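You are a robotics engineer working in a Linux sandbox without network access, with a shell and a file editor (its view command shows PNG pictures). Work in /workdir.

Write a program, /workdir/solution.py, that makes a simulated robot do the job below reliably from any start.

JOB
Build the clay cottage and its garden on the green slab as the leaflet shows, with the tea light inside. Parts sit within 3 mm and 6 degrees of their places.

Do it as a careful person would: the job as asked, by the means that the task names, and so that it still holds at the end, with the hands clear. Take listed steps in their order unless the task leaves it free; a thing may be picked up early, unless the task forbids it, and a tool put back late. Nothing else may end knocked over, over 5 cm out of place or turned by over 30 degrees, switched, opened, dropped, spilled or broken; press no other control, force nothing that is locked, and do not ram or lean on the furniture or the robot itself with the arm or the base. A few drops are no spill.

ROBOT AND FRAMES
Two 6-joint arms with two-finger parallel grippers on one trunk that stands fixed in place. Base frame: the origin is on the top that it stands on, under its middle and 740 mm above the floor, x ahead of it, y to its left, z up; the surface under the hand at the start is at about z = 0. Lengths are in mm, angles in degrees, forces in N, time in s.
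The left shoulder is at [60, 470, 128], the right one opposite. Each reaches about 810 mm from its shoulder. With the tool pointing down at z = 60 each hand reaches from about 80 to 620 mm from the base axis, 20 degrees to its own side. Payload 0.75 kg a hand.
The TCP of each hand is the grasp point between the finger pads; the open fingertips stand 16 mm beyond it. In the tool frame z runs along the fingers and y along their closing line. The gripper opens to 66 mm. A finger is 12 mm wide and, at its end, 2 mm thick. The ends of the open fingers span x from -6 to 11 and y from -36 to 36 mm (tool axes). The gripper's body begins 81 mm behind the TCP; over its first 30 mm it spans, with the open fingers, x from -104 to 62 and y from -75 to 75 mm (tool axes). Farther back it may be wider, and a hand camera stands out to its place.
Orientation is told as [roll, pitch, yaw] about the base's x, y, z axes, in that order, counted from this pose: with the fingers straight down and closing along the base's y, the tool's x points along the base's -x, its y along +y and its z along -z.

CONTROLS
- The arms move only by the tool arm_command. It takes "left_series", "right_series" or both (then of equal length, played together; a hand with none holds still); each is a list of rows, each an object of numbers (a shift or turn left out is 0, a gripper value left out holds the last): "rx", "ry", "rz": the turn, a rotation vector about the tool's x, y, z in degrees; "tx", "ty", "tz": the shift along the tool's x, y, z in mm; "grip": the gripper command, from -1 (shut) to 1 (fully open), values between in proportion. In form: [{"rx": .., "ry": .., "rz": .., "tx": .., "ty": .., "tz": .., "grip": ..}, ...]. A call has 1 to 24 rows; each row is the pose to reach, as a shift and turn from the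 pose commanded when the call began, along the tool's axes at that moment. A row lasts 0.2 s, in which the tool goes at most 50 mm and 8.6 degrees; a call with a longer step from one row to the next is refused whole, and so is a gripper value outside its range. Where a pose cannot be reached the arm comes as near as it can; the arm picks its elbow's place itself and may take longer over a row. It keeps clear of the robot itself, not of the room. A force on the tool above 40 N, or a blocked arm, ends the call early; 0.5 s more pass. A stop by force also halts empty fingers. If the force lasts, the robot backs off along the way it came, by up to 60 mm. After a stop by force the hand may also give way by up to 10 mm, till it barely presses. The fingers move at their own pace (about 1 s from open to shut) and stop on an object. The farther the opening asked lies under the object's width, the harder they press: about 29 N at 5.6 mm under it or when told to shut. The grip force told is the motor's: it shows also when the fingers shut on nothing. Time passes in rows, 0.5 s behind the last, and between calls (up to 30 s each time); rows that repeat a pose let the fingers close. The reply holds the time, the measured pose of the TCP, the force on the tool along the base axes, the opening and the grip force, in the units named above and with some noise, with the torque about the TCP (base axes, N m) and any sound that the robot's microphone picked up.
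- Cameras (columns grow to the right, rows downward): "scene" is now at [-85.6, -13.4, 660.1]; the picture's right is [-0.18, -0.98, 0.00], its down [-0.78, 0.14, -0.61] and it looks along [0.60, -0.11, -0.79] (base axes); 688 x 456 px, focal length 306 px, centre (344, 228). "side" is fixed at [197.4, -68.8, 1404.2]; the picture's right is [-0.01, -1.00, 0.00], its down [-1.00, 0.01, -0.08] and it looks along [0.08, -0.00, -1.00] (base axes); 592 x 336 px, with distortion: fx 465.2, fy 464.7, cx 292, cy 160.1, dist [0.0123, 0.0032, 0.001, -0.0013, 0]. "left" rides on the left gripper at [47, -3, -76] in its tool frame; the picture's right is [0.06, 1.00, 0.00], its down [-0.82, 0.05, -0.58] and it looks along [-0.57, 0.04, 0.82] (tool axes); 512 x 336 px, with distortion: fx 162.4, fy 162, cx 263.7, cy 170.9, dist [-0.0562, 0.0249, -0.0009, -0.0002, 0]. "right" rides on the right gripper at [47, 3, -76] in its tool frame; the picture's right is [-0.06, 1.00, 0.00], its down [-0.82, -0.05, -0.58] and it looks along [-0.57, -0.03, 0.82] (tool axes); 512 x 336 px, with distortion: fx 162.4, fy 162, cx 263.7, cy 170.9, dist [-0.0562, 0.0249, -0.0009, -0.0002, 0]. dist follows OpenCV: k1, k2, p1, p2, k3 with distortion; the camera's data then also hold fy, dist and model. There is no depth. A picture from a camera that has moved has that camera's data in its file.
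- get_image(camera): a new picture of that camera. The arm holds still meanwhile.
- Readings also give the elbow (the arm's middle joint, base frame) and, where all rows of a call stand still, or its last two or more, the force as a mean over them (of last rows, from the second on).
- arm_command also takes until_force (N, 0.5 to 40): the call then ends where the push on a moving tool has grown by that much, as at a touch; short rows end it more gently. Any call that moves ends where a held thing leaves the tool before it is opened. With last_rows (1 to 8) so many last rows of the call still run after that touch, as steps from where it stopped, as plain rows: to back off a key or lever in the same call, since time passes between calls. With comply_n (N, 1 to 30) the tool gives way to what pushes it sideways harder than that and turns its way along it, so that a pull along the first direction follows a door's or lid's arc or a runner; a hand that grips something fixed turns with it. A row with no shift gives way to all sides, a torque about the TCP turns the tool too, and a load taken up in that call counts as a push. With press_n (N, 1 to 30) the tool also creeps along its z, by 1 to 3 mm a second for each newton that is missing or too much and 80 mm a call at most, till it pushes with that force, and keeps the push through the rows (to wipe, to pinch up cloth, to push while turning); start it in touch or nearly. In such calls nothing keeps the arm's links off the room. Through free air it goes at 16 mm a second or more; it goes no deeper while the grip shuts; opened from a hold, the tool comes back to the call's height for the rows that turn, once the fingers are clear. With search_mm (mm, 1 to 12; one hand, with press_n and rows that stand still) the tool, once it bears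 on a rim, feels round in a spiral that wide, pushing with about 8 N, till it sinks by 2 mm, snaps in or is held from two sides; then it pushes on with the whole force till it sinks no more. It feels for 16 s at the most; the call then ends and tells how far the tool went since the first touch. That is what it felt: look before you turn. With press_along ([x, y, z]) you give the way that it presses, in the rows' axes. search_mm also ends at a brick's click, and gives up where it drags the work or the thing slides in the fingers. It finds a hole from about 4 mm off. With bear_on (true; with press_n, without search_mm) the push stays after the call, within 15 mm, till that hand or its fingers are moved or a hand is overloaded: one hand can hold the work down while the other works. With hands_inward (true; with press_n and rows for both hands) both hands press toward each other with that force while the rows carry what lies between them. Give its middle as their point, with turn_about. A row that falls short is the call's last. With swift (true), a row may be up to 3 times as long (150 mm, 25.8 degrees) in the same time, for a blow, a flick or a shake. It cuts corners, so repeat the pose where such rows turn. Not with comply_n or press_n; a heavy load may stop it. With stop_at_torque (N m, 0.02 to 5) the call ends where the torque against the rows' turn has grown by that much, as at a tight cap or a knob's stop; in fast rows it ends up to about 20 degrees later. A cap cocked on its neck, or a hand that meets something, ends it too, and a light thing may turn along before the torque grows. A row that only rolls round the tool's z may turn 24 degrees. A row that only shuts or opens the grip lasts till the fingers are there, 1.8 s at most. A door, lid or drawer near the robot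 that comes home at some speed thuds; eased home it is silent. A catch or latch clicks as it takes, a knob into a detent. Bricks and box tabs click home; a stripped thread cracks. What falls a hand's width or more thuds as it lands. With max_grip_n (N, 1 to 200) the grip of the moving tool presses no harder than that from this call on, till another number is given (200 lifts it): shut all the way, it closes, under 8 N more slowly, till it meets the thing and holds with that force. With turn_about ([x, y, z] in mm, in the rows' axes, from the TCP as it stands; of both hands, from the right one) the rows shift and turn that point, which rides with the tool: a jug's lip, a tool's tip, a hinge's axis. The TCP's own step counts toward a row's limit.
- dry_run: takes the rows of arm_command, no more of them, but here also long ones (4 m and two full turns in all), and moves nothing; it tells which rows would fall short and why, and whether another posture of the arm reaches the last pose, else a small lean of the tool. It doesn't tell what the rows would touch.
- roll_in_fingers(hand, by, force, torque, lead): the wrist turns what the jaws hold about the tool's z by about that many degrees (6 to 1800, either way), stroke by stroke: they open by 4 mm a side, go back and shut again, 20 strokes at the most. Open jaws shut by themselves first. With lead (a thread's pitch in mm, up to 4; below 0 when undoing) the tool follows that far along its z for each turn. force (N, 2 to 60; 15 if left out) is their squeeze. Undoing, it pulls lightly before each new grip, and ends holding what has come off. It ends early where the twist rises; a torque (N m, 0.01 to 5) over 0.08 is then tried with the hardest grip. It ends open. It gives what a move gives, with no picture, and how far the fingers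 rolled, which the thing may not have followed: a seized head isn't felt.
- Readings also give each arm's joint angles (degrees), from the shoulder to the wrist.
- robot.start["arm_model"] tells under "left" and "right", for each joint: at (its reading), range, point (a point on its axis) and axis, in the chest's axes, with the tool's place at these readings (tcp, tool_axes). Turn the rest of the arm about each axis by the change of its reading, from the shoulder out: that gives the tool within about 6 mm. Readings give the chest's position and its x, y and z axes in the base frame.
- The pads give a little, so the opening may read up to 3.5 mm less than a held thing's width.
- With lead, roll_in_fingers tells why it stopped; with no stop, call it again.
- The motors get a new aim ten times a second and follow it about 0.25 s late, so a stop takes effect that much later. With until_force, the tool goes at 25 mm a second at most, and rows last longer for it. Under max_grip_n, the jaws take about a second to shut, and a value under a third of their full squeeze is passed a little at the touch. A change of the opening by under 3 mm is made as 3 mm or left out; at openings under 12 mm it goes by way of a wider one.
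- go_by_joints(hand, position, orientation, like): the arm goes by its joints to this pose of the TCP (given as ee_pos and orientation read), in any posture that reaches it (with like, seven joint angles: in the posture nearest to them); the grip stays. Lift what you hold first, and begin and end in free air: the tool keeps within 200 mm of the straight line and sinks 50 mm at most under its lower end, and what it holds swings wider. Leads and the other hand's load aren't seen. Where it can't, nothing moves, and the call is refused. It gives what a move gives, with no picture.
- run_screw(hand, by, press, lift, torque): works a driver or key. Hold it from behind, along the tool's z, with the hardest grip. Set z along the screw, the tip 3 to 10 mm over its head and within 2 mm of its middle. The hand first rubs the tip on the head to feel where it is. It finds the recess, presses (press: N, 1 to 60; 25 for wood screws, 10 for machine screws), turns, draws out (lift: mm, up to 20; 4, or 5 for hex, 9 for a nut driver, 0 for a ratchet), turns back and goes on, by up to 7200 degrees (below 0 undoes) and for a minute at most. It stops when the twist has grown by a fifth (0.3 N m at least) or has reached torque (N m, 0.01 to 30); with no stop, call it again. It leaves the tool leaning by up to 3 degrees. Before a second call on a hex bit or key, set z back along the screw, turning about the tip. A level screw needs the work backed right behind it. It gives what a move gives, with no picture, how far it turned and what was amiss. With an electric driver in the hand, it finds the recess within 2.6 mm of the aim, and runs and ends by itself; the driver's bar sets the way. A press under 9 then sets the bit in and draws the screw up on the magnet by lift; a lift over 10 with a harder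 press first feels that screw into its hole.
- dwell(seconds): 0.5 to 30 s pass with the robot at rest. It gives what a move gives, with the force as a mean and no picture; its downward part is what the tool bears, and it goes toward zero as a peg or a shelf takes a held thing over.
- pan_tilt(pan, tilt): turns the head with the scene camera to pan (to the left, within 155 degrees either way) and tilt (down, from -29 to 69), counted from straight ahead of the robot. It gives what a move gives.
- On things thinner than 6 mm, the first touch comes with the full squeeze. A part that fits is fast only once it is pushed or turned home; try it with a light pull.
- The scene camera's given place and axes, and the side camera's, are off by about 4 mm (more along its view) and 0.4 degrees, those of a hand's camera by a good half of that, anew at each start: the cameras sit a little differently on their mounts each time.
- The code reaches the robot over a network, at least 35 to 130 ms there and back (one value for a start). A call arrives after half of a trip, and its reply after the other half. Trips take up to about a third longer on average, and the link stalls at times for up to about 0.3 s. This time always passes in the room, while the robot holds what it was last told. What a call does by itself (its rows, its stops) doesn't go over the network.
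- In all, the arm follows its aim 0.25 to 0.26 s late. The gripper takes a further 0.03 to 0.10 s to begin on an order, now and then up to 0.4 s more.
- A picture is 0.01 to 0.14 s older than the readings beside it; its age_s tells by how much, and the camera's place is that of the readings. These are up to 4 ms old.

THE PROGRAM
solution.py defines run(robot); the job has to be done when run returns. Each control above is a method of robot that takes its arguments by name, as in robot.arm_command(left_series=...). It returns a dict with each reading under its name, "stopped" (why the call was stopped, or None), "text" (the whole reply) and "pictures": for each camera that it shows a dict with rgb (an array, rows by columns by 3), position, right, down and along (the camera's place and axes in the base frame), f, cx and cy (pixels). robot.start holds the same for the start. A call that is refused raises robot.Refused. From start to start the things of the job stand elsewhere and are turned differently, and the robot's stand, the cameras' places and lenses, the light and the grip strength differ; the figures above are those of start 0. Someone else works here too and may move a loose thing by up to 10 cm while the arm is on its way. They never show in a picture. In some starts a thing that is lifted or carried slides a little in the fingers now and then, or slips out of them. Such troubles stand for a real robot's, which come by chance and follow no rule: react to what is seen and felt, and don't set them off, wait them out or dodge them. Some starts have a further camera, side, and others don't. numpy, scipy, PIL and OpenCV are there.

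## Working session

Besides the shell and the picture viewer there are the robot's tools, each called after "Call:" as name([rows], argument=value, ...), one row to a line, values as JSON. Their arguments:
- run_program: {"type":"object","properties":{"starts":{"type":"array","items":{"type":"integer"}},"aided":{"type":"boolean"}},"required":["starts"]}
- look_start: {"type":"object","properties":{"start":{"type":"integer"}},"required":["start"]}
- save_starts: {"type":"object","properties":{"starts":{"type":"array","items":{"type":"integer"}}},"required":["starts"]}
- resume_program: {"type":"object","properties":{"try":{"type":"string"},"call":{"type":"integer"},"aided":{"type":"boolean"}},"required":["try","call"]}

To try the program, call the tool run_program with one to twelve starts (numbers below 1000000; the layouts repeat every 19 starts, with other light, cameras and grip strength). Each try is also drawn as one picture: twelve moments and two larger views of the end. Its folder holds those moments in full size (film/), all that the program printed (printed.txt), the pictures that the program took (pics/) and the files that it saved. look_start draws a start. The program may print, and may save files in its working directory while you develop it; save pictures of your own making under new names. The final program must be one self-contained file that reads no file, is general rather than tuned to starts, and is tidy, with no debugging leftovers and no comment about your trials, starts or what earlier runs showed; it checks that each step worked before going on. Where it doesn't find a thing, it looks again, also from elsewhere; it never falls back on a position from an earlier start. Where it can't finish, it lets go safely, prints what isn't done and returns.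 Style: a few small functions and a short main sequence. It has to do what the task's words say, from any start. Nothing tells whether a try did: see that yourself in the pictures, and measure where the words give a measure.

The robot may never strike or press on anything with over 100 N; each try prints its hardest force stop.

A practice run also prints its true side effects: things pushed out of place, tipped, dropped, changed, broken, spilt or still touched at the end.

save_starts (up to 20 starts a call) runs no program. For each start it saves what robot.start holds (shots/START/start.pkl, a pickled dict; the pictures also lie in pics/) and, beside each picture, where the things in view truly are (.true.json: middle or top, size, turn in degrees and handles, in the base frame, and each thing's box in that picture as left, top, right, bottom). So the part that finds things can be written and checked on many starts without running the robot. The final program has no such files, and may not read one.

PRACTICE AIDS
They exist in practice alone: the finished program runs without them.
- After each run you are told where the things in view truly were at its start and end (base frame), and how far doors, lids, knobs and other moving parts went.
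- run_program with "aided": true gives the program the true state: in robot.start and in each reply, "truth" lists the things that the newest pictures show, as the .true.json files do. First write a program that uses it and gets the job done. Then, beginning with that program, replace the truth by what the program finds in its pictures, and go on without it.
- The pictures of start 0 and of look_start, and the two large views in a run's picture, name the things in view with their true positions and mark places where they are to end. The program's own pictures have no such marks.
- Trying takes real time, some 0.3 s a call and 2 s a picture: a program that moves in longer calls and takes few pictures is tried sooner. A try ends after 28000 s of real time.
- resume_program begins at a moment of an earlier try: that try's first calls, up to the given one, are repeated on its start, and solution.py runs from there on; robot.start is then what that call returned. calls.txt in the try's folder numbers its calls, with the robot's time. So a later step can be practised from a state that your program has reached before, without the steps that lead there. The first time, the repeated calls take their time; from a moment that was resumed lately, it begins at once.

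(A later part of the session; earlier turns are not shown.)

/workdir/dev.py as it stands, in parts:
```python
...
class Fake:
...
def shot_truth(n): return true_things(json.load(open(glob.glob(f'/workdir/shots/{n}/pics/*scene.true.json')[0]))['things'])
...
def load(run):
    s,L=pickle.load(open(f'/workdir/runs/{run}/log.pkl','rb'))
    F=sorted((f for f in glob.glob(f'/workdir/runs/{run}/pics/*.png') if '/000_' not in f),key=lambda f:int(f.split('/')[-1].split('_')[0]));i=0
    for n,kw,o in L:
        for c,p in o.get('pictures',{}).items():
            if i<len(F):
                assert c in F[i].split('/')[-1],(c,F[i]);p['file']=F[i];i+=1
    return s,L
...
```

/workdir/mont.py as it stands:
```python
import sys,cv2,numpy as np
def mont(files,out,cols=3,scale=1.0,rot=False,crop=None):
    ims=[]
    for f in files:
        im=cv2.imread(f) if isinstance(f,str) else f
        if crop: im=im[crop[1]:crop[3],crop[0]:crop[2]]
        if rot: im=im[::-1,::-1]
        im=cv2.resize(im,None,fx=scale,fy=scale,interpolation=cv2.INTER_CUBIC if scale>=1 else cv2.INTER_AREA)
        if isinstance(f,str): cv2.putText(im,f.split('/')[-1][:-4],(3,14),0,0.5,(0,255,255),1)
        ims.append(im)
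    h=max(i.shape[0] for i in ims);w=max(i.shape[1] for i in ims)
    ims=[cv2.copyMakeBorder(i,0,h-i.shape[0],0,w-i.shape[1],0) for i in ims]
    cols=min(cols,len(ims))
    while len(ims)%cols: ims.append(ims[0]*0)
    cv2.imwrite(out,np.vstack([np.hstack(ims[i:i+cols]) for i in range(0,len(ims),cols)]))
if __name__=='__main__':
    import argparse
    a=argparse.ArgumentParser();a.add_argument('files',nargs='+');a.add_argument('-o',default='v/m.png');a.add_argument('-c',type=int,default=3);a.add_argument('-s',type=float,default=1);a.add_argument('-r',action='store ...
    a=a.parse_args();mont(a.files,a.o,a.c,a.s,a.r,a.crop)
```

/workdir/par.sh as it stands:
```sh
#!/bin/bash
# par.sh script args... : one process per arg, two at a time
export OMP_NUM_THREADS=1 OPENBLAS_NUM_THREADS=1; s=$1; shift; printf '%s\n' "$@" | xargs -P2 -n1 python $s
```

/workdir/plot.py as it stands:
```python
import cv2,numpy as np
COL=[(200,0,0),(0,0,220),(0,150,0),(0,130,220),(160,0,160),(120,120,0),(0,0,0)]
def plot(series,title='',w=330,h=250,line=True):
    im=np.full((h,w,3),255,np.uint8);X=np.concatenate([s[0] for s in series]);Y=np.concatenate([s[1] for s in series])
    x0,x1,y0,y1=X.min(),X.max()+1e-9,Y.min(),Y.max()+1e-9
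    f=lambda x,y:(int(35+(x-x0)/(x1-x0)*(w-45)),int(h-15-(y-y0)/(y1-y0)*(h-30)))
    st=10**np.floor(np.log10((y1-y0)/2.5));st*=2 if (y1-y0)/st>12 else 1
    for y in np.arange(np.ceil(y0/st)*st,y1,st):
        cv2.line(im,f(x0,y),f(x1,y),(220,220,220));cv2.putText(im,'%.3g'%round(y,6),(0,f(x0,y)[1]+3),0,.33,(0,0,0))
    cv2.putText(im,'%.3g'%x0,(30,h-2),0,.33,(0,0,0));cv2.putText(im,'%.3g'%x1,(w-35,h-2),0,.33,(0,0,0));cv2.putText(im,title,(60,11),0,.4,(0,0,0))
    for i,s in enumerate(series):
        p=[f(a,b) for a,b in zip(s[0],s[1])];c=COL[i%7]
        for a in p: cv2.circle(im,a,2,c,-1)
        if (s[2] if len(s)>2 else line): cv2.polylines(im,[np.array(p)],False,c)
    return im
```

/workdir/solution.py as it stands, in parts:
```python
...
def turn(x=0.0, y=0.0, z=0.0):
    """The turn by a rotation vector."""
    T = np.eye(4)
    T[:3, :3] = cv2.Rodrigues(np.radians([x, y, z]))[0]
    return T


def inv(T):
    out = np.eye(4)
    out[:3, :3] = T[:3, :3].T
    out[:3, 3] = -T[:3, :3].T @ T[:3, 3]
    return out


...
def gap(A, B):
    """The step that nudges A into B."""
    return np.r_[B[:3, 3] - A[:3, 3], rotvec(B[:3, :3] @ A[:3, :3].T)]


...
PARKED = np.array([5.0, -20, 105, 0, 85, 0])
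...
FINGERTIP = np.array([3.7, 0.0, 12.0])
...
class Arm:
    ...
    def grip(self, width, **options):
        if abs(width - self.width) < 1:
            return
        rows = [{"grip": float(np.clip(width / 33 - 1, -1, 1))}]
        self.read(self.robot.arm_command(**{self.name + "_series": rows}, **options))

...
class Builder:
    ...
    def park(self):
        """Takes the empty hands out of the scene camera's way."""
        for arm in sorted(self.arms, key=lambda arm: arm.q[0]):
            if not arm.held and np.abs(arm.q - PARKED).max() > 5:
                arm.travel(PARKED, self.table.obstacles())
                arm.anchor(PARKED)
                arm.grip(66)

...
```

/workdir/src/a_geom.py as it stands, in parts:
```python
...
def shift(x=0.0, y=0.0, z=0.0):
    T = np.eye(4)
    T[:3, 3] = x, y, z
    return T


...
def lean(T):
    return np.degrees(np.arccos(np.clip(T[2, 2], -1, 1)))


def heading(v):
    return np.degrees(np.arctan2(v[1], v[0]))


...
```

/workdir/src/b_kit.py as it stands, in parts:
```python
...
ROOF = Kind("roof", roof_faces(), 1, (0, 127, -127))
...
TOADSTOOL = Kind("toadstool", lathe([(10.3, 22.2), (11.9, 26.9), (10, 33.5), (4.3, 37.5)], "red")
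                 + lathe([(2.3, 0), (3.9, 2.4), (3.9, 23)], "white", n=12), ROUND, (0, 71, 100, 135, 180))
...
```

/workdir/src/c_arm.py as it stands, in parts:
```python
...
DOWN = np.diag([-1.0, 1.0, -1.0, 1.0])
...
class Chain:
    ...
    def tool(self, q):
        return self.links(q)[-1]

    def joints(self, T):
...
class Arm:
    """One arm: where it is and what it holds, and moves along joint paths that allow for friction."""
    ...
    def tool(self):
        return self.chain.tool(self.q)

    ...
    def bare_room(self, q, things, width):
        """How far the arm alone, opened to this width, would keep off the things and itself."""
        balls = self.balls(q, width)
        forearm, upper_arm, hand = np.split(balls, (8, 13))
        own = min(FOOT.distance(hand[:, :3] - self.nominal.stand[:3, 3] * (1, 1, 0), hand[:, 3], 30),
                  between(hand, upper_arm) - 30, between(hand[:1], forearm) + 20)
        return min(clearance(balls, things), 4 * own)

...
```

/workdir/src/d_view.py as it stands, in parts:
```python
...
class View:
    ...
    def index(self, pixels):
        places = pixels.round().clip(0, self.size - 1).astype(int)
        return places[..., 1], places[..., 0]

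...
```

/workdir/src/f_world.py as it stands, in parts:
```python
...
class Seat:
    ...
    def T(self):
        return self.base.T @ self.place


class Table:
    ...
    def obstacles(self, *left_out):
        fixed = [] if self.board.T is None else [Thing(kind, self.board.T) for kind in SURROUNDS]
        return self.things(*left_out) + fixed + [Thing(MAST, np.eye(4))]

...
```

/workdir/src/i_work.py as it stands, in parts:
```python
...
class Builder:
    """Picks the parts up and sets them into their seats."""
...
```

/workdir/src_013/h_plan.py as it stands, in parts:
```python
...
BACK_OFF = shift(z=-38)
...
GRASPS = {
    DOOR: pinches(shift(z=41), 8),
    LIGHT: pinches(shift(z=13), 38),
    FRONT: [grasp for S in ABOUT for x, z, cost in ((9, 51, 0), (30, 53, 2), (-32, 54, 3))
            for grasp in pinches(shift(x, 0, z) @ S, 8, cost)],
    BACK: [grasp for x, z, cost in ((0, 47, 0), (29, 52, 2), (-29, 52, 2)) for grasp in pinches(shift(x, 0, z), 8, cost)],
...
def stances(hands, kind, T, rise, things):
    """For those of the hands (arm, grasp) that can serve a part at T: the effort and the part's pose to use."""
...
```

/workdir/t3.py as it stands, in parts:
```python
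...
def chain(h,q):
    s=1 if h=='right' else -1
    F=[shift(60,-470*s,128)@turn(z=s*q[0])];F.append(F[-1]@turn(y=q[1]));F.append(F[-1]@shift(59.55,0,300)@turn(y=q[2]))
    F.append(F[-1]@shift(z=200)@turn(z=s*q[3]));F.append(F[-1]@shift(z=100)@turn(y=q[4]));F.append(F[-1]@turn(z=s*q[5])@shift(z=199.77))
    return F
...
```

```bash
cd /workdir && cat t17.py; time ./par.sh t17.py 2 3 4 8 9 10 12 15 16 17 18
```

```text
# route planning on true layouts
from dev import *
for n in sys.argv[1:]:
    t0=time.time();B=Builder(Fake(n));W=B.table;th=shot_truth(n)
    for t in W.stands+[W.board]+W.parts:
        u=[u for u in th if u.kind is t.kind]
        if u:
            u=u[0];th.remove(u);t.T=u.T
            if u.tilt>10:
                t.T=shift(*u.middle)@turn(z=heading(u.T[:,0]))@turn(x=u.tilt)@shift(*-u.solid.middle)
    out=[]
    for step in W.steps:
        src=W.rack if step[0].kind in RACK_LOAD else W.block
        for seat in sorted(step,key=lambda s:-apart(s.T,src.T)[0]):
            P=[p for p in W.loose() if p.kind is seat.kind]
            if all(p.T is None for p in P): p=P[0];out.append(seat.kind.name[:2]+':?')
            else:
                p=min([p for p in P if p.T is not None],key=lambda p:apart(p.T,seat.T)[0]);t1=time.time()
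                try: L=route(W,B.arms,p,seat);s=''.join(l.arm.name[0]+'%d'%round(lean(l.grasp.T@DOWN)*np.sign(-l.grasp.T[2,0]))+('@%d'%round(x) if abs(x:=apply(l.grasp.T,FINGERTIP)[0])>10 else '')+('' if l.seat is seat else '_' if l.seat else '>') for l in L)
                except Trouble: s='XXXX'
                out.append(seat.kind.name[:2]+':'+s+('(%.0fs)'%(time.time()-t1) if time.time()-t1>8 else ''))
            p.T=seat.T;W.built[seat]=p
    print(n,' '.join(out),'%.0fs'%(time.time()-t0))
2 te:r15 do:l15 ba:l15 do:l15 ga:l30 ga:l15 ro:r30 ch:r30 tr:r15 cr:r15 fe:r15 to:l30 to:r120>l15 to:r15 14s
3 do:l15 te:l0 do:l15 ba:l15 ga:l15 ga:l15 ro:XXXX ch:r30 tr:r30 cr:r40 fe:r0 to:r-60>l120>r15(20s) to:r15 to:r15 28s
4 do:l30 te:r0 ba:l15 do:l15 ga:l70 ga:l15 ro:r15 ch:r30 tr:r30 cr:r40 fe:r40@-14>l50@-14 to:r40_l30 to:r40 to:r30 15s
8 do:l30 te:r15 do:l30 ba:l30 ga:r70 ga:l30 ro:r15 ch:r15 tr:r30 cr:r40 fe:r40@-14>l50@-14 to:l30 to:r50 to:r15 12s
10 te:l15 do:l15 do:l15 ba:l15 ga:l30 ga:l15 ro:r30 ch:r30 tr:r15 cr:r15 fe:r15 to:r30 to:r15 to:r50 11s
9 do:r30 te:r0 ba:l30 do:l30 ga:r50 ga:r40 ro:r15 ch:r15 tr:r15 cr:r30 fe:r50@-14>l40@-14 to:l30 to:r70_r30 to:XXXX(11s) 24s
15 do:l15 te:r15 do:l15 ba:l15 ga:l30 ga:l15 ro:r30 ch:r60 tr:r15 cr:r15 fe:r15 to:r15 to:r15 to:r15 10s
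12 te:r0 do:l30 ba:l50@-29>r40 do:l30 ga:l40 ga:l30 ro:r30 ch:r15 tr:r15 cr:r15 fe:r15 to:l30 to:r30 to:r0 12s
16 te:l0 do:l15 ba:l15 do:l15 ga:l30 ga:l15 ro:r30 ch:r60 tr:r15 cr:r15 fe:r15 to:r30 to:r15 to:r15 11s
17 te:r15 do:l15 ba:l40 do:l15 ga:l40 ga:l30 ro:r30 ch:XXXX tr:r15 cr:r15 fe:r30 to:l15 to:l50 to:r30 11s
18 te:r0 do:r30 ba:r70 do:r50 ga:l40 ga:l30 ro:r15 ch:r30 tr:r15 cr:r15 fe:r15 to:l30 to:r50_l15 to:r0 13s
real	1m29.534s
user	2m44.271s
sys	0m0.588s
```

```bash
cd /workdir && python - <<'E'
from dev import *
for n in range(19):
    tr=json.load(open(glob.glob(f'/workdir/shots/{n}/pics/*scene.true.json')[0]))['things']
    print(n,' '.join('%s(%d,%d,%d|%d%s)'%(t['name'].split()[-1][:2],*t['centre'],t['yaw'],'/%d'%t['tilt'] if t['tilt'] else '') for t in tr if t['name'].split()[-1] in('slab','light','chimney','toadstool')))
E
```

```text
0 sl(401,-7,19|-96) li(268,23,26|-106) ch(534,-340,25|136) to(220,-264,27|65) to(176,-380,18|153) to(171,-231,18|-147)
1 sl(361,0,19|-90) li(111,-113,17|173) ch(498,-341,25|131) to(231,-189,27|133) to(183,-382,18|33) to(194,-287,18|105)
2 sl(361,0,19|-90) li(195,-28,23|31/24) ch(512,-384,25|18) to(249,-127,27|-9) to(188,-256,18|-130) to(228,-206,26|136/135)
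3 sl(366,16,19|-14) li(154,42,17|178) ch(531,-301,25|-117) to(136,-80,9|-115/71) to(179,-358,18|-17) to(169,-193,18|-21)
4 sl(385,11,19|100) li(116,-192,17|-58) ch(555,-301,16|64) to(171,-326,18|80) to(195,-441,18|-145) to(199,-392,18|-147)
5 sl(311,-50,19|-90) li(70,-131,17|130) ch(471,-388,25|56) to(148,-244,18|-2) to(215,-212,27|65) to(147,-342,18|-105)
6 sl(380,26,19|94) li(309,-139,26|74) ch(429,-452,16|76) to(177,-119,18|1) to(192,-400,18|78) to(174,-178,18|-164)
7 sl(409,14,19|-101) li(230,9,26|70) ch(530,-367,25|5) to(186,-163,18|-47) to(164,-317,18|109) to(326,-355,33|-90)
8 sl(418,-24,19|90) li(268,108,26|-78) ch(510,-297,25|-58) to(186,-142,18|-93) to(263,-229,27|-71) to(186,-206,18|-66)
9 sl(357,-35,19|107) li(108,-10,17|177) ch(518,-322,16|-130) to(151,-181,18|105) to(115,-362,18|-84) to(132,-228,13|-80/96)
10 sl(354,18,19|-77) li(208,-103,26|163) ch(511,-394,25|139) to(253,-157,27|25) to(188,-393,9|97/71) to(195,-234,18|11)
11 sl(361,0,19|-90) li(266,-207,26|136) ch(509,-430,25|105) to(285,-142,27|-40) to(181,-177,18|109) to(178,-397,18|-38)
12 sl(401,-31,19|-173) li(172,4,17|-134) ch(417,-513,16|26) to(230,-105,27|69) to(229,-315,27|-143) to(188,-347,18|4)
13 sl(368,18,19|-75) li(220,-26,26|33) ch(522,-337,25|60) to(175,-220,18|58) to(261,-225,27|-105) to(193,-137,18|-161)
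14 sl(378,-58,19|-95) li(227,-102,26|38) ch(378,-533,16|-12) to(177,-381,18|7) to(209,-449,27|-16) to(164,-330,18|170)
15 sl(325,8,19|-63) li(64,-181,17|96) ch(435,-463,10|172/90) to(158,-306,27|35) to(220,-216,27|118) to(276,-355,33|-90)
16 sl(361,0,19|-90) li(239,11,26|11) ch(568,-326,10|-92/90) to(172,-202,18|35) to(253,-221,27|-173) to(170,-321,18|-50)
17 sl(404,17,19|-179) li(152,-215,17|31) ch(566,-435,10|105/90) to(248,-46,27|0) to(210,-328,27|-142) to(189,-270,18|81)
18 sl(363,-51,19|-173) li(73,-134,17|-115) ch(511,-326,16|113) to(142,-138,18|-118) to(137,-288,9|-101/71) to(276,-405,33|-90)
```

```bash
cd /workdir && python - <<'E'
from dev import *
for n in range(19):
    tr=json.load(open(glob.glob(f'/workdir/shots/{n}/pics/*scene.true.json')[0]))['things']
    print(n,' '.join('%s(%d,%d,%d|%d%s)'%(t['name'].split()[-1][:2],*t['centre'],t['yaw'],'/%d'%t['tilt'] if t['tilt'] else '') for t in tr if t['name'].split()[-1] in('roof','crown')),end='; ')
B=Builder(Fake(3));W=B.table;th=shot_truth(3)
for t in W.stands+[W.board]+W.parts:
    u=[u for u in th if u.kind is t.kind][0];th.remove(u);t.T=u.T
p=W.parts[5];hands=list(itertools.product(B.arms,GRASPS[ROOF]));print()
for T,r in((p.T,30),(W.steps[3][0].T,56)):
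    print([(a.name[0],GRASPS[ROOF].index(g)) for a,g in stances(hands,ROOF,T,r,W.obstacles(p))])
    for g in GRASPS[ROOF][3::7]: q=B.arms[1].chain.joints(T@g.T);print(q,B.arms[1].bare_room(q,W.obstacles(p),31))
E
```

```text
0 ro(456,-210,41|-90) cr(341,-200,30|-90); 1 ro(456,-210,41|-90) cr(341,-200,30|-90); 2 ro(456,-210,41|-90) cr(341,-200,30|-90); 3 ro(467,-182,41|-84) cr(341,-200,30|-90); 4 ro(456,-210,41|-90) cr(341,-200,30|-90); 5 ro(406,-260,41|-90) cr(291,-250,30|-90); 6 ro(456,-210,41|-90) cr(341,-200,30|-90); 7 ro(456,-210,41|-90) cr(341,-200,30|-90); 8 ro(456,-210,41|-90) cr(341,-200,30|-90); 9 ro(406,-260,41|-90) cr(291,-250,30|-90); 10 ro(456,-210,41|-90) cr(341,-200,30|-90); 11 ro(456,-210,41|-90) cr(341,-200,30|-90); 12 ro(467,-223,41|-103) cr(341,-250,30|-90); 13 ro(456,-210,41|-90) cr(341,-200,30|-90); 14 ro(456,-260,41|-90) cr(341,-250,30|-90); 15 ro(406,-210,41|-90) cr(291,-200,30|-90); 16 ro(456,-210,41|-90) cr(341,-200,30|-90); 17 ro(456,-210,41|-90) cr(341,-200,30|-90); 18 ro(406,-260,41|-90) cr(291,-250,30|-90); 
[('r', 0), ('r', 1), ('r', 2), ('r', 3), ('r', 4), ('r', 5), ('r', 8), ('r', 9), ('r', 10), ('r', 11), ('r', 12), ('r', 13)]
[ 34.91  31.47  73.81   0.    74.73 118.91] 30.0
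[ 35.65  32.21  72.53   0.    75.26 -60.35] 30.0
[('l', 3), ('l', 4), ('l', 5), ('l', 6), ('l', 7), ('l', 8), ('l', 9), ('l', 10)]
[ 60.81  59.19  11.23   0.   109.58  74.81] 30.0
[  61.51   59.13   11.23    0.    109.64 -104.49] 30.0
```

```bash
cd /workdir && python - <<'E'
from dev import *
B=Builder(Fake(9));a=B.arms[1];T=shift(115,-362,0)
for g in GRASPS[TOADSTOOL][:9]:
    r=[(a.bare_room(q,[],33),q) for S in TOADSTOOL.turns for q in [a.chain.joints(T@S@g.T)] if abs(q[5])<163 and q[4]<124]
    r.sort(key=lambda x:-x[0]);print(round(lean(g.T@DOWN)*np.sign(-g.T[2,0])),r[0],a.bare_room(a.chain.joints(a.chain.tool(r[0][1])@BACK_OFF),[],33))
A={h:Arm(Fake(0),h) for h in('left','right')};D=pickle.load(open('v/dry.pkl','rb'))
R=[]
for h,q,b in D:
    T=A[h].chain.tool(q);p=T[:3,3]-A[h].chain.stand[:3,3]*(1,1,0)
    if p[2]<110 and np.hypot(*p[:2])<160 and T[2,2]<-.5: R.append((round(np.hypot(*p[:2])),round(p[2]),round(heading(p)*A[h].chain.side),round(180-lean(T)),b))
print(sorted(R))
E
```

```text
-60 (np.float64(-19.08514693287117), array([ 70.26,  19.8 , 130.82,  -4.1 ,  89.3 ,  -2.32])) -0.08589978345574423
-45 (np.float64(-6.429606278813071), array([ 61.33,   7.7 , 136.79,   0.96,  80.51,   0.79])) 30.0
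-30 (np.float64(-6.578708273091467), array([ 61.59,  -5.33, 143.83,   0.84,  71.49,   1.11])) 30.0
-15 (np.float64(-55.94251351711239), array([ 71.71, -20.25, 152.18,  -5.26,  62.44, -15.27])) -2.337049248595793
0 (np.float64(-129.91552555634973), array([ 62.08, -34.85, 159.47,   0.  ,  55.38,  32.08])) -82.9421276306764
15 (np.float64(-114.4914090523655), array([ 79.09, -25.3 , 155.38, -11.09,  61.82, 145.35])) -57.89429481151312
30 (np.float64(-53.627665163900915), array([  41.12,  -10.57,  148.47,   13.54,   70.03, -161.7 ])) 6.533463908817635
40 (np.float64(-63.00242620323529), array([  29.84,   -4.05,  147.45,   19.48,   73.58, -161.99])) -1.5768693885167862
50 (np.float64(-113.68943816294609), array([113.94,   0.25, 150.9 , -27.87,  74.68, 162.87])) -52.41513088649002
[(68, 103, 67, 42, 1), (89, 94, 7, 56, 1), (90, 105, 13, 40, 1), (93, 108, 106, 27, 1), (94, 109, -27, 44, 1), (95, 84, 57, 37, 1), (98, 96, -63, 30, 1), (100, 109, 99, 55, 1), (103, 109, 109, 38, 1), (104, 48, 29, 44, 1), (105, 58, -21, 48, 1), (105, 102, 53, 18, 1), (107, 96, -55, 58, 1), (110, 104, -15, 58, 0), (111, 97, 3, 52, 0), (113, 62, 82, 37, 1), (113, 103, -5, 42, 1), (114, 79, -53, 22, 1), (114, 81, 103, 26, 1), (114, 103, -10, 59, 1), (115, 50, 37, 24, 1), (115, 64, 105, 55, 1), (115, 76, 124, 24, 1), (116, 63, 6, 57, 1), (116, 95, 56, 59, 1), (117, 37, 92, 24, 1), (117, 72, 45, 33, 1), (117, 110, -56, 27, 0), (118, 94, 61, 33, 0), (118, 100, -44, 55, 0), (119, 84, 40, 56, 1), (119, 86, -15, 3, 1), (120, 69, 58, 37, 1), (122, 82, 33, 58, 0), (122, 85, 27, 11, 1), (123, 38, -76, 32, 1), (123, 45, 9, 40, 1), (124, 73, 131, 32, 1), (124, 99, -7, 13, 1), (125, 47, 25, 43, 1), (125, 70, 44, 51, 1), (125, 94, -18, 18, 1), (125, 108, 0, 56, 0), (126, 88, -5, 37, 1), (126, 89, 16, 4, 1), (127, 57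, -5, 58, 1), (127, 62, 37, 60, 1), (128, 48, 43, 45, 1), (128, 48, 54, 37, 1), (128, 95, 52, 55, 1), (129, 70, 65, 14, 1), (129, 109, -9, 54, 0), (130, 52, 24, 40, 0), (130, 62, -18, 44, 0), (130, 96, -23, 23, 1), (131, 57, -13, 11, 1), (131, 66, 79, 42, 1), (131, 76, 70, 19, 1), (131, 88, 37, 31, 0), (132, 98, -47, 22, 0), (133, 48, -31, 39, 1), (133, 70, 93, 37, 1), (133, 101, -30, 19, 1), (133, 106, -36, 52, 0), (134, 66, 30, 23, 0), (134, 88, 79, 20, 1), (134, 102, 0, 48, 0), (135, 57, -29, 12, 1), (135, 76, 135, 49, 1), (135, 88, 31, 53, 0), (135, 97, 77, 59, 0), (136, 44, 40, 34, 1), (138, 56, 113, 41, 1), (138, 65, 12, 53, 0), (138, 66, 99, 51, 0), (138, 70, 78, 33, 0), (138, 84, 16, 14, 1), (138, 90, 120, 21, 0), (138, 93, 100, 22, 0), (138, 102, 71, 56, 0), (139, 44, 1, 28, 0), (139, 90, 123, 31, 0), (139, 98, 55, 55, 0), (140, 86, 25, 54, 0), (140, 107, 45, 40, 1), (140, 108, -16, 6, 0), (141, 52, -67, 31, 0), (141, 60, 28, 37, 1), (141, 104, 63, 30, 0), (141, 109, 27, 15, 0), (142, 52, -35, 34, 1), (143, 49, 90, 39, 1), (143, 55, 16, 40, 0), (143, 62, -1, 30, 1), (144, 78, 53, 33, 0), (144, 101, 55, 41, 1), (145, 47, 91, 20, 0), (145, 65, 125, 34, 1), (145, 75, 38, 48, 0), (145, 88, 30, 38, 1), (146, 86, 126, 47, 0), (146, 106, 30, 30, 0), (147, 76, 71, 40, 0), (147, 85, 85, 36, 0), (147, 99, 1, 34, 0), (149, 52, -52, 35, 1), (149, 74, 72, 44, 1), (149, 85, -4, 57, 0), (149, 92, 84, 59, 1), (150, 39, 45, 54, 1), (150, 39, 54, 11, 1), (150, 50, 11, 36, 0), (150, 52, -17, 39, 1), (150, 100, 48, 51, 0), (151, 89, 68, 13, 0), (152, 58, -7, 54, 0), (152, 63, 35, 56, 0), (152, 98, -64, 36, 1), (153, 68, 105, 39, 0), (153, 94, 24, 49, 0), (154, 66, -51, 33, 1), (154, 85, 25, 23, 0), (154, 109, 118, 30, 0), (155, 52, 44, 41, 0), (155, 55, 52, 33, 0), (155, 76, 36, 37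, 0), (155, 92, -34, 31, 1), (155, 105, 83, 18, 0), (156, 59, 21, 36, 0), (156, 68, -16, 40, 0), (156, 74, -15, 9, 0), (156, 90, 71, 15, 0), (157, 79, 55, 24, 1), (157, 101, 77, 55, 0), (157, 109, -3, 44, 0), (157, 109, 16, 18, 0), (158, 69, -28, 34, 0), (158, 72, 126, 48, 1), (159, 42, 33, 25, 1), (159, 54, -51, 30, 1), (159, 55, -28, 35, 0), (159, 80, 81, 44, 1), (159, 97, 118, 45, 0), (159, 104, 37, 37, 0), (160, 68, -61, 30, 0)]
```

```bash
cd /workdir && cat > x7.py <<'E'

import re
def run(robot):
    builder = Builder(robot); globals()["_B"] = builder
    builder.park(); arm = builder.arms[1]
    for w in (33, 66):
      arm.grip(w)
      for z in (10, 26, 60) if w == 33 else (26,):
        for tilt in (-60, -45, -30, -15, 0):
            o = []
            for hd in (0, 20, 40, 63, 85):
                Ts = [shift(60, -470, z) @ turn(z=hd) @ shift(r) @ turn(y=-tilt) @ DOWN @ shift(*-FINGERTIP) for r in range(160, 85, -4)]
                Ts = [arm.nominal.tool(q) for q in np.linspace(PARKED, arm.nominal.joints(Ts[0]), 6)[1:-1]] + Ts
                st = inv(arm.nominal.tool(arm.aim))
                rows = [dict(zip(("tx", "ty", "tz", "rx", "ry", "rz"), map(float, gap(np.eye(4), st @ T)))) for T in Ts]
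                t = robot.r.dry_run(right_series=rows)['text']; m = re.search(r'rows? (\d+)', t)
                k = int(m[1]) - 1 if m else len(Ts)
                o.append('%d%s(%d)' % (160 - 4 * (k - 5), 'b' if 'body' in t else 'j', arm.bare_room(arm.nominal.joints(Ts[k - 1]), [], w) / 4))
            print(w, z, tilt, *o)
E
cat src/*.py x7.py harness.py > solution.py
```

```text
(no output)
```

Call:
run_program(starts=[9], aided=true)

```text
start 9: the program ran to its end; ended at 21 s after 106 calls; force stops 0; side effects: none; picture: runs/016_start9/film.png
truly, at the start (base frame, mm): green clay garden slab middle [357.0, -35.0, 19.0], turned 107.0 degrees; battery tea light middle [108.0, -10.0, 17.0], turned 177.0 degrees; cottage back wall middle [426.0, 180.0, 46.0], turned -90.0 degrees; cottage doorway wall middle [371.0, 180.0, 46.0], turned -90.0 degrees; blue clay door middle [206.0, 180.0, 42.0], turned -90.0 degrees; cottage gable wall middle [316.0, 180.0, 57.0], turned -90.0 degrees; cottage gable wall middle [261.0, 180.0, 57.0], turned -90.0 degrees; red clay roof middle [406.0, -260.0, 41.0], turned -90.0 degrees; square clay chimney middle [518.0, -322.0, 16.0], turned -130.0 degrees; clay tree trunk middle [396.0, -435.0, 44.0], turned -90.0 degrees; clay tree crown middle [291.0, -250.0, 30.0], turned -90.0 degrees; white clay fence middle [331.0, -405.0, 36.0], turned -90.0 degrees; red clay toadstool middle [151.0, -181.0, 18.0], turned 105.0 degrees; red clay toadstool middle [115.0, -362.0, 18.0], turned -84.0 degrees; red clay toadstool middle [132.0, -228.0, 13.0], turned -80.0 degrees; garden pieces block middle [311.0, -405.0, 18.0], turned -90.0 degrees
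truly, at the end (base frame, mm): green clay garden slab middle [357.0, -35.0, 19.0], turned 107.0 degrees; battery tea light middle [108.0, -10.0, 17.0], turned 177.0 degrees; cottage back wall middle [426.0, 180.0, 46.0], turned -90.0 degrees; cottage doorway wall middle [371.0, 180.0, 46.0], turned -90.0 degrees; blue clay door middle [206.0, 180.0, 42.0], turned -90.0 degrees; cottage gable wall middle [316.0, 180.0, 57.0], turned -90.0 degrees; cottage gable wall middle [261.0, 180.0, 57.0], turned -90.0 degrees; red clay roof middle [406.0, -260.0, 41.0], turned -90.0 degrees; square clay chimney middle [518.0, -322.0, 16.0], turned -130.0 degrees; clay tree trunk middle [396.0, -435.0, 44.0], turned -90.0 degrees; clay tree crown middle [291.0, -250.0, 30.0], turned -90.0 degrees; white clay fence middle [331.0, -405.0, 36.0], turned -90.0 degrees; red clay toadstool middle [151.0, -181.0, 18.0], turned 105.0 degrees; red clay toadstool middle [115.0, -362.0, 18.0], turned -84.0 degrees; red clay toadstool middle [132.0, -228.0, 13.0], turned -80.0 degrees; garden pieces block middle [311.0, -405.0, 18.0], turned -90.0 degrees
33 10 -60 92b(-20) 96b(-18) 96b(-18) 96b(-18) 92b(-21)
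33 10 -45 100b(-16) 108b(-12) 108b(-12) 104b(-14) 100b(-17)
33 10 -30 108b(-11) 112b(-8) 112b(-8) 108b(-12) 108b(-12)
33 10 -15 116b(-27) 120b(-23) 120b(-22) 120b(-22) 116b(-26)
33 10 0 136b(-35) 140b(-31) 140b(-31) 136b(-34) 132b(-38)
33 26 -60 112b(-8) 116b(-4) 116b(-4) 112b(-9) 108b(-12)
33 26 -45 112b(-8) 116b(-4) 116b(-4) 112b(-9) 112b(-8)
33 26 -30 116b(-4) 120b(0) 120b(0) 116b(-5) 112b(-8)
33 26 -15 116b(-22) 120b(-18) 120b(-17) 116b(-21) 116b(-21)
33 26 0 132b(-34) 136b(-30) 136b(-30) 132b(-33) 132b(-33)
33 60 -60 116b(-4) 120b(0) 124b(3) 120b(-1) 116b(-4)
33 60 -45 116b(-4) 124b(3) 124b(3) 120b(-1) 116b(-4)
33 60 -30 116b(-4) 124b(3) 124b(2) 120b(-1) 116b(-4)
33 60 -15 116b(-11) 120b(-7) 124b(-3) 116b(-10) 116b(-10)
33 60 0 120b(-35) 124b(-31) 124b(-30) 120b(-34) 120b(-34)
66 26 -60 112b(-5) 112b(-5) 112b(-4) 112b(-4) 108b(-8)
66 26 -45 112b(-5) 116b(-1) 112b(-5) 112b(-4) 112b(-4)
66 26 -30 112b(-5) 116b(-1) 112b(-5) 116b(0) 112b(-4)
66 26 -15 116b(-22) 116b(-21) 116b(-21) 116b(-21) 112b(-25)
66 26 0 132b(-34) 132b(-34) 128b(-37) 132b(-33) 128b(-37)
```

```bash
cd /workdir && cat t_rect.py | head -30; ls o1 o2 pics | head -40
```

```text
import json,sys,numpy as np,cv2
def load(f):
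    c=json.load(open(f[:-4]+'.json'));c['rgb']=cv2.imread(f)[...,::-1].copy();return c
c=load('runs/002_start1/pics/016_scene.png')
def bp(u,v,z):
    u=(u+.5)/3-.5+130;v=(v+.5)/3-.5
    d=np.array(c['along'])+np.array(c['right'])*(u-c['cx'])/c['f']+np.array(c['down'])*(v-c['cy'])/c['f']
    return c['position']+d*(z-c['position'][2])/d[2]
src=np.float32([(301,527),(528,463),(584,596),(336,679)]);dst=np.float32([(-112.5,82.5),(112.5,82.5),(112.5,-82.5),(-112.5,-82.5)])
H=cv2.getPerspectiveTransform(src,dst)
pts=[(333,548),(453,514),(347,604),(471,566),(401,556),(508,509),(535,549),(546,583),(487,602),(454,622),(355,641),(400,609),(409,623),(407,639)]
print(cv2.perspectiveTransform(np.float32([pts]),H)[0].round(1))
print([bp(*p,29).round() for p in src])
src=np.float32([(693,391),(791,366),(893,527),(788,563)]);dst=np.float32([(-55,115),(55,115),(55,-115),(-55,-115)])
H=cv2.getPerspectiveTransform(src,dst)
print(cv2.perspectiveTransform(np.float32([[(726,404),(804,483),(800,531),(853,514)]]),H)[0].round(1))
o1
o2

pics:
```

```bash
cd /workdir && wc -l src/*.py && cat mk.sh && cat harness.py && cat rep.py && ls runs | tail -30
```

```text
  216 src/a_geom.py
  120 src/b_kit.py
  237 src/c_arm.py
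  150 src/d_view.py
  203 src/e_fit.py
  117 src/f_world.py
  204 src/g_look.py
  131 src/h_plan.py
  176 src/i_work.py
 1554 total
#!/bin/bash
cd /workdir; cat src/*.py harness.py > solution.py; python -m py_compile solution.py && date


# ---- development harness
import pickle, time, traceback, builtins
np.set_printoptions(precision=2, suppress=True, linewidth=200)
_LOG = []
_TXT = []
def note(*a):
    _TXT.append('[%d] ' % len(_LOG) + ' '.join('%.2f' % x if isinstance(x, float) else '(' + ' '.join('%g' % (round(float(y), 1 if abs(x).max() > 1 else 2) + 0) for y in x.ravel()) + ')' if isinstance(x, np.ndarray) else str(x) for x in a))
_SNAP = []; _REAL = {}
def snap(tag, views, extra=None):
    _TXT[-1] += ' #%d' % len(_SNAP)
    _SNAP.append(dict(tag=tag, at=len(_LOG), views=[(v.meta, v.T, v.balls, v.q) for v in views], things=[(t.kind.name, t.T) for t in _B.table.stands + [_B.table.board] + _B.table.parts],
                      extra=extra and (extra.kind.name, extra.T), arms=[(a.chain.errors, a.q, a.width, a.held and _B.table.parts.index(a.held), a.hold) for a in _B.arms]))
class _Tap:
    def __init__(s, r):
        s.r = r; s.start = r.start; s.Refused = r.Refused
    def __getattr__(s, n):
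        def f(**kw):
            t0 = time.time()
            try: o = getattr(s.r, n)(**kw); _REAL[n] = _REAL.get(n, 0) + np.array([1, time.time() - t0])
            except s.Refused as e:
                _LOG.append((n, kw, {'refused': str(e)})); note('REFUSED', e); raise
            d = {k: v for k, v in o.items() if k not in ('pictures', 'text')}
            d['text'] = '\n'.join(l for l in o['text'].split('\n') if not l.startswith(('t:', 'left_', 'right_', 'chest', 'head', 'left joints allow', 'right joints allow')))
            if n != 'get_image' and (d['text'] or o['stopped']): note('TEXT', o['stopped'], '|', d['text'])
            d['pictures'] = {c: {k: v for k, v in p.items() if k != 'rgb'} for c, p in (o.get('pictures') or {}).items()}
            _LOG.append((n, kw, d))
            return o
        return f
_run = run
def run(robot):
    t = time.time(); c = time.process_time()
    try: _run(_Tap(robot))
    except Exception:
        note(traceback.format_exc()); print(traceback.format_exc()[-400:])
    finally:
        note('real', time.time() - t, 'cpu', time.process_time() - c, *[x for kv in _REAL.items() for x in kv])
        pickle.dump((robot.start, _LOG), open('log.pkl', 'wb')); open('notes.txt', 'w').write('\n'.join(_TXT) + '\n'); pickle.dump(_SNAP, open('snap.pkl', 'wb'))
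"""usage: python rep.py file <<EOF  with blocks  <<<<\nold\n====\nnew\n>>>>"""
import sys,re
t=sys.stdin.read();f=sys.argv[1] if len(sys.argv)>1 else None
for m in re.finditer(r'^<<<<(.*?)\n(.*?)^====\n(.*?)^>>>>',t,re.S|re.M):
    if m[1].strip(): f=m[1].strip()
    s=open(f).read();old,new=m[2],m[3]
    if '\n...\n' in old:
        a,b=old.split('\n...\n');
        if s.count(a+'\n')!=1: print('FAIL start',s.count(a+'\n'),f,a[:80]);continue
        i=s.index(a+'\n');j=s.find(b,i+len(a))
        if j<0: print('FAIL end',f,b[:80]);continue
        s=s[:i]+new+s[j+len(b):]
    elif s.count(old)!=1: print('FAIL',s.count(old),f,old[:100]);continue
    else: s=s.replace(old,new)
    open(f,'w').write(s)
006_start2
007_start2
007_start3
008_start12
008_start15
008_start17
008_start18
008_start4
008_start7
008_start9
009_start1
009_start2
010_start1
011_start1
011_start5
012_start1
012_start6
013_start1
013_start5
013_start6
013_start7
014_start0
014_start1
014_start13
014_start5
015_start0
015_start1
015_start13
015_start5
016_start9
```

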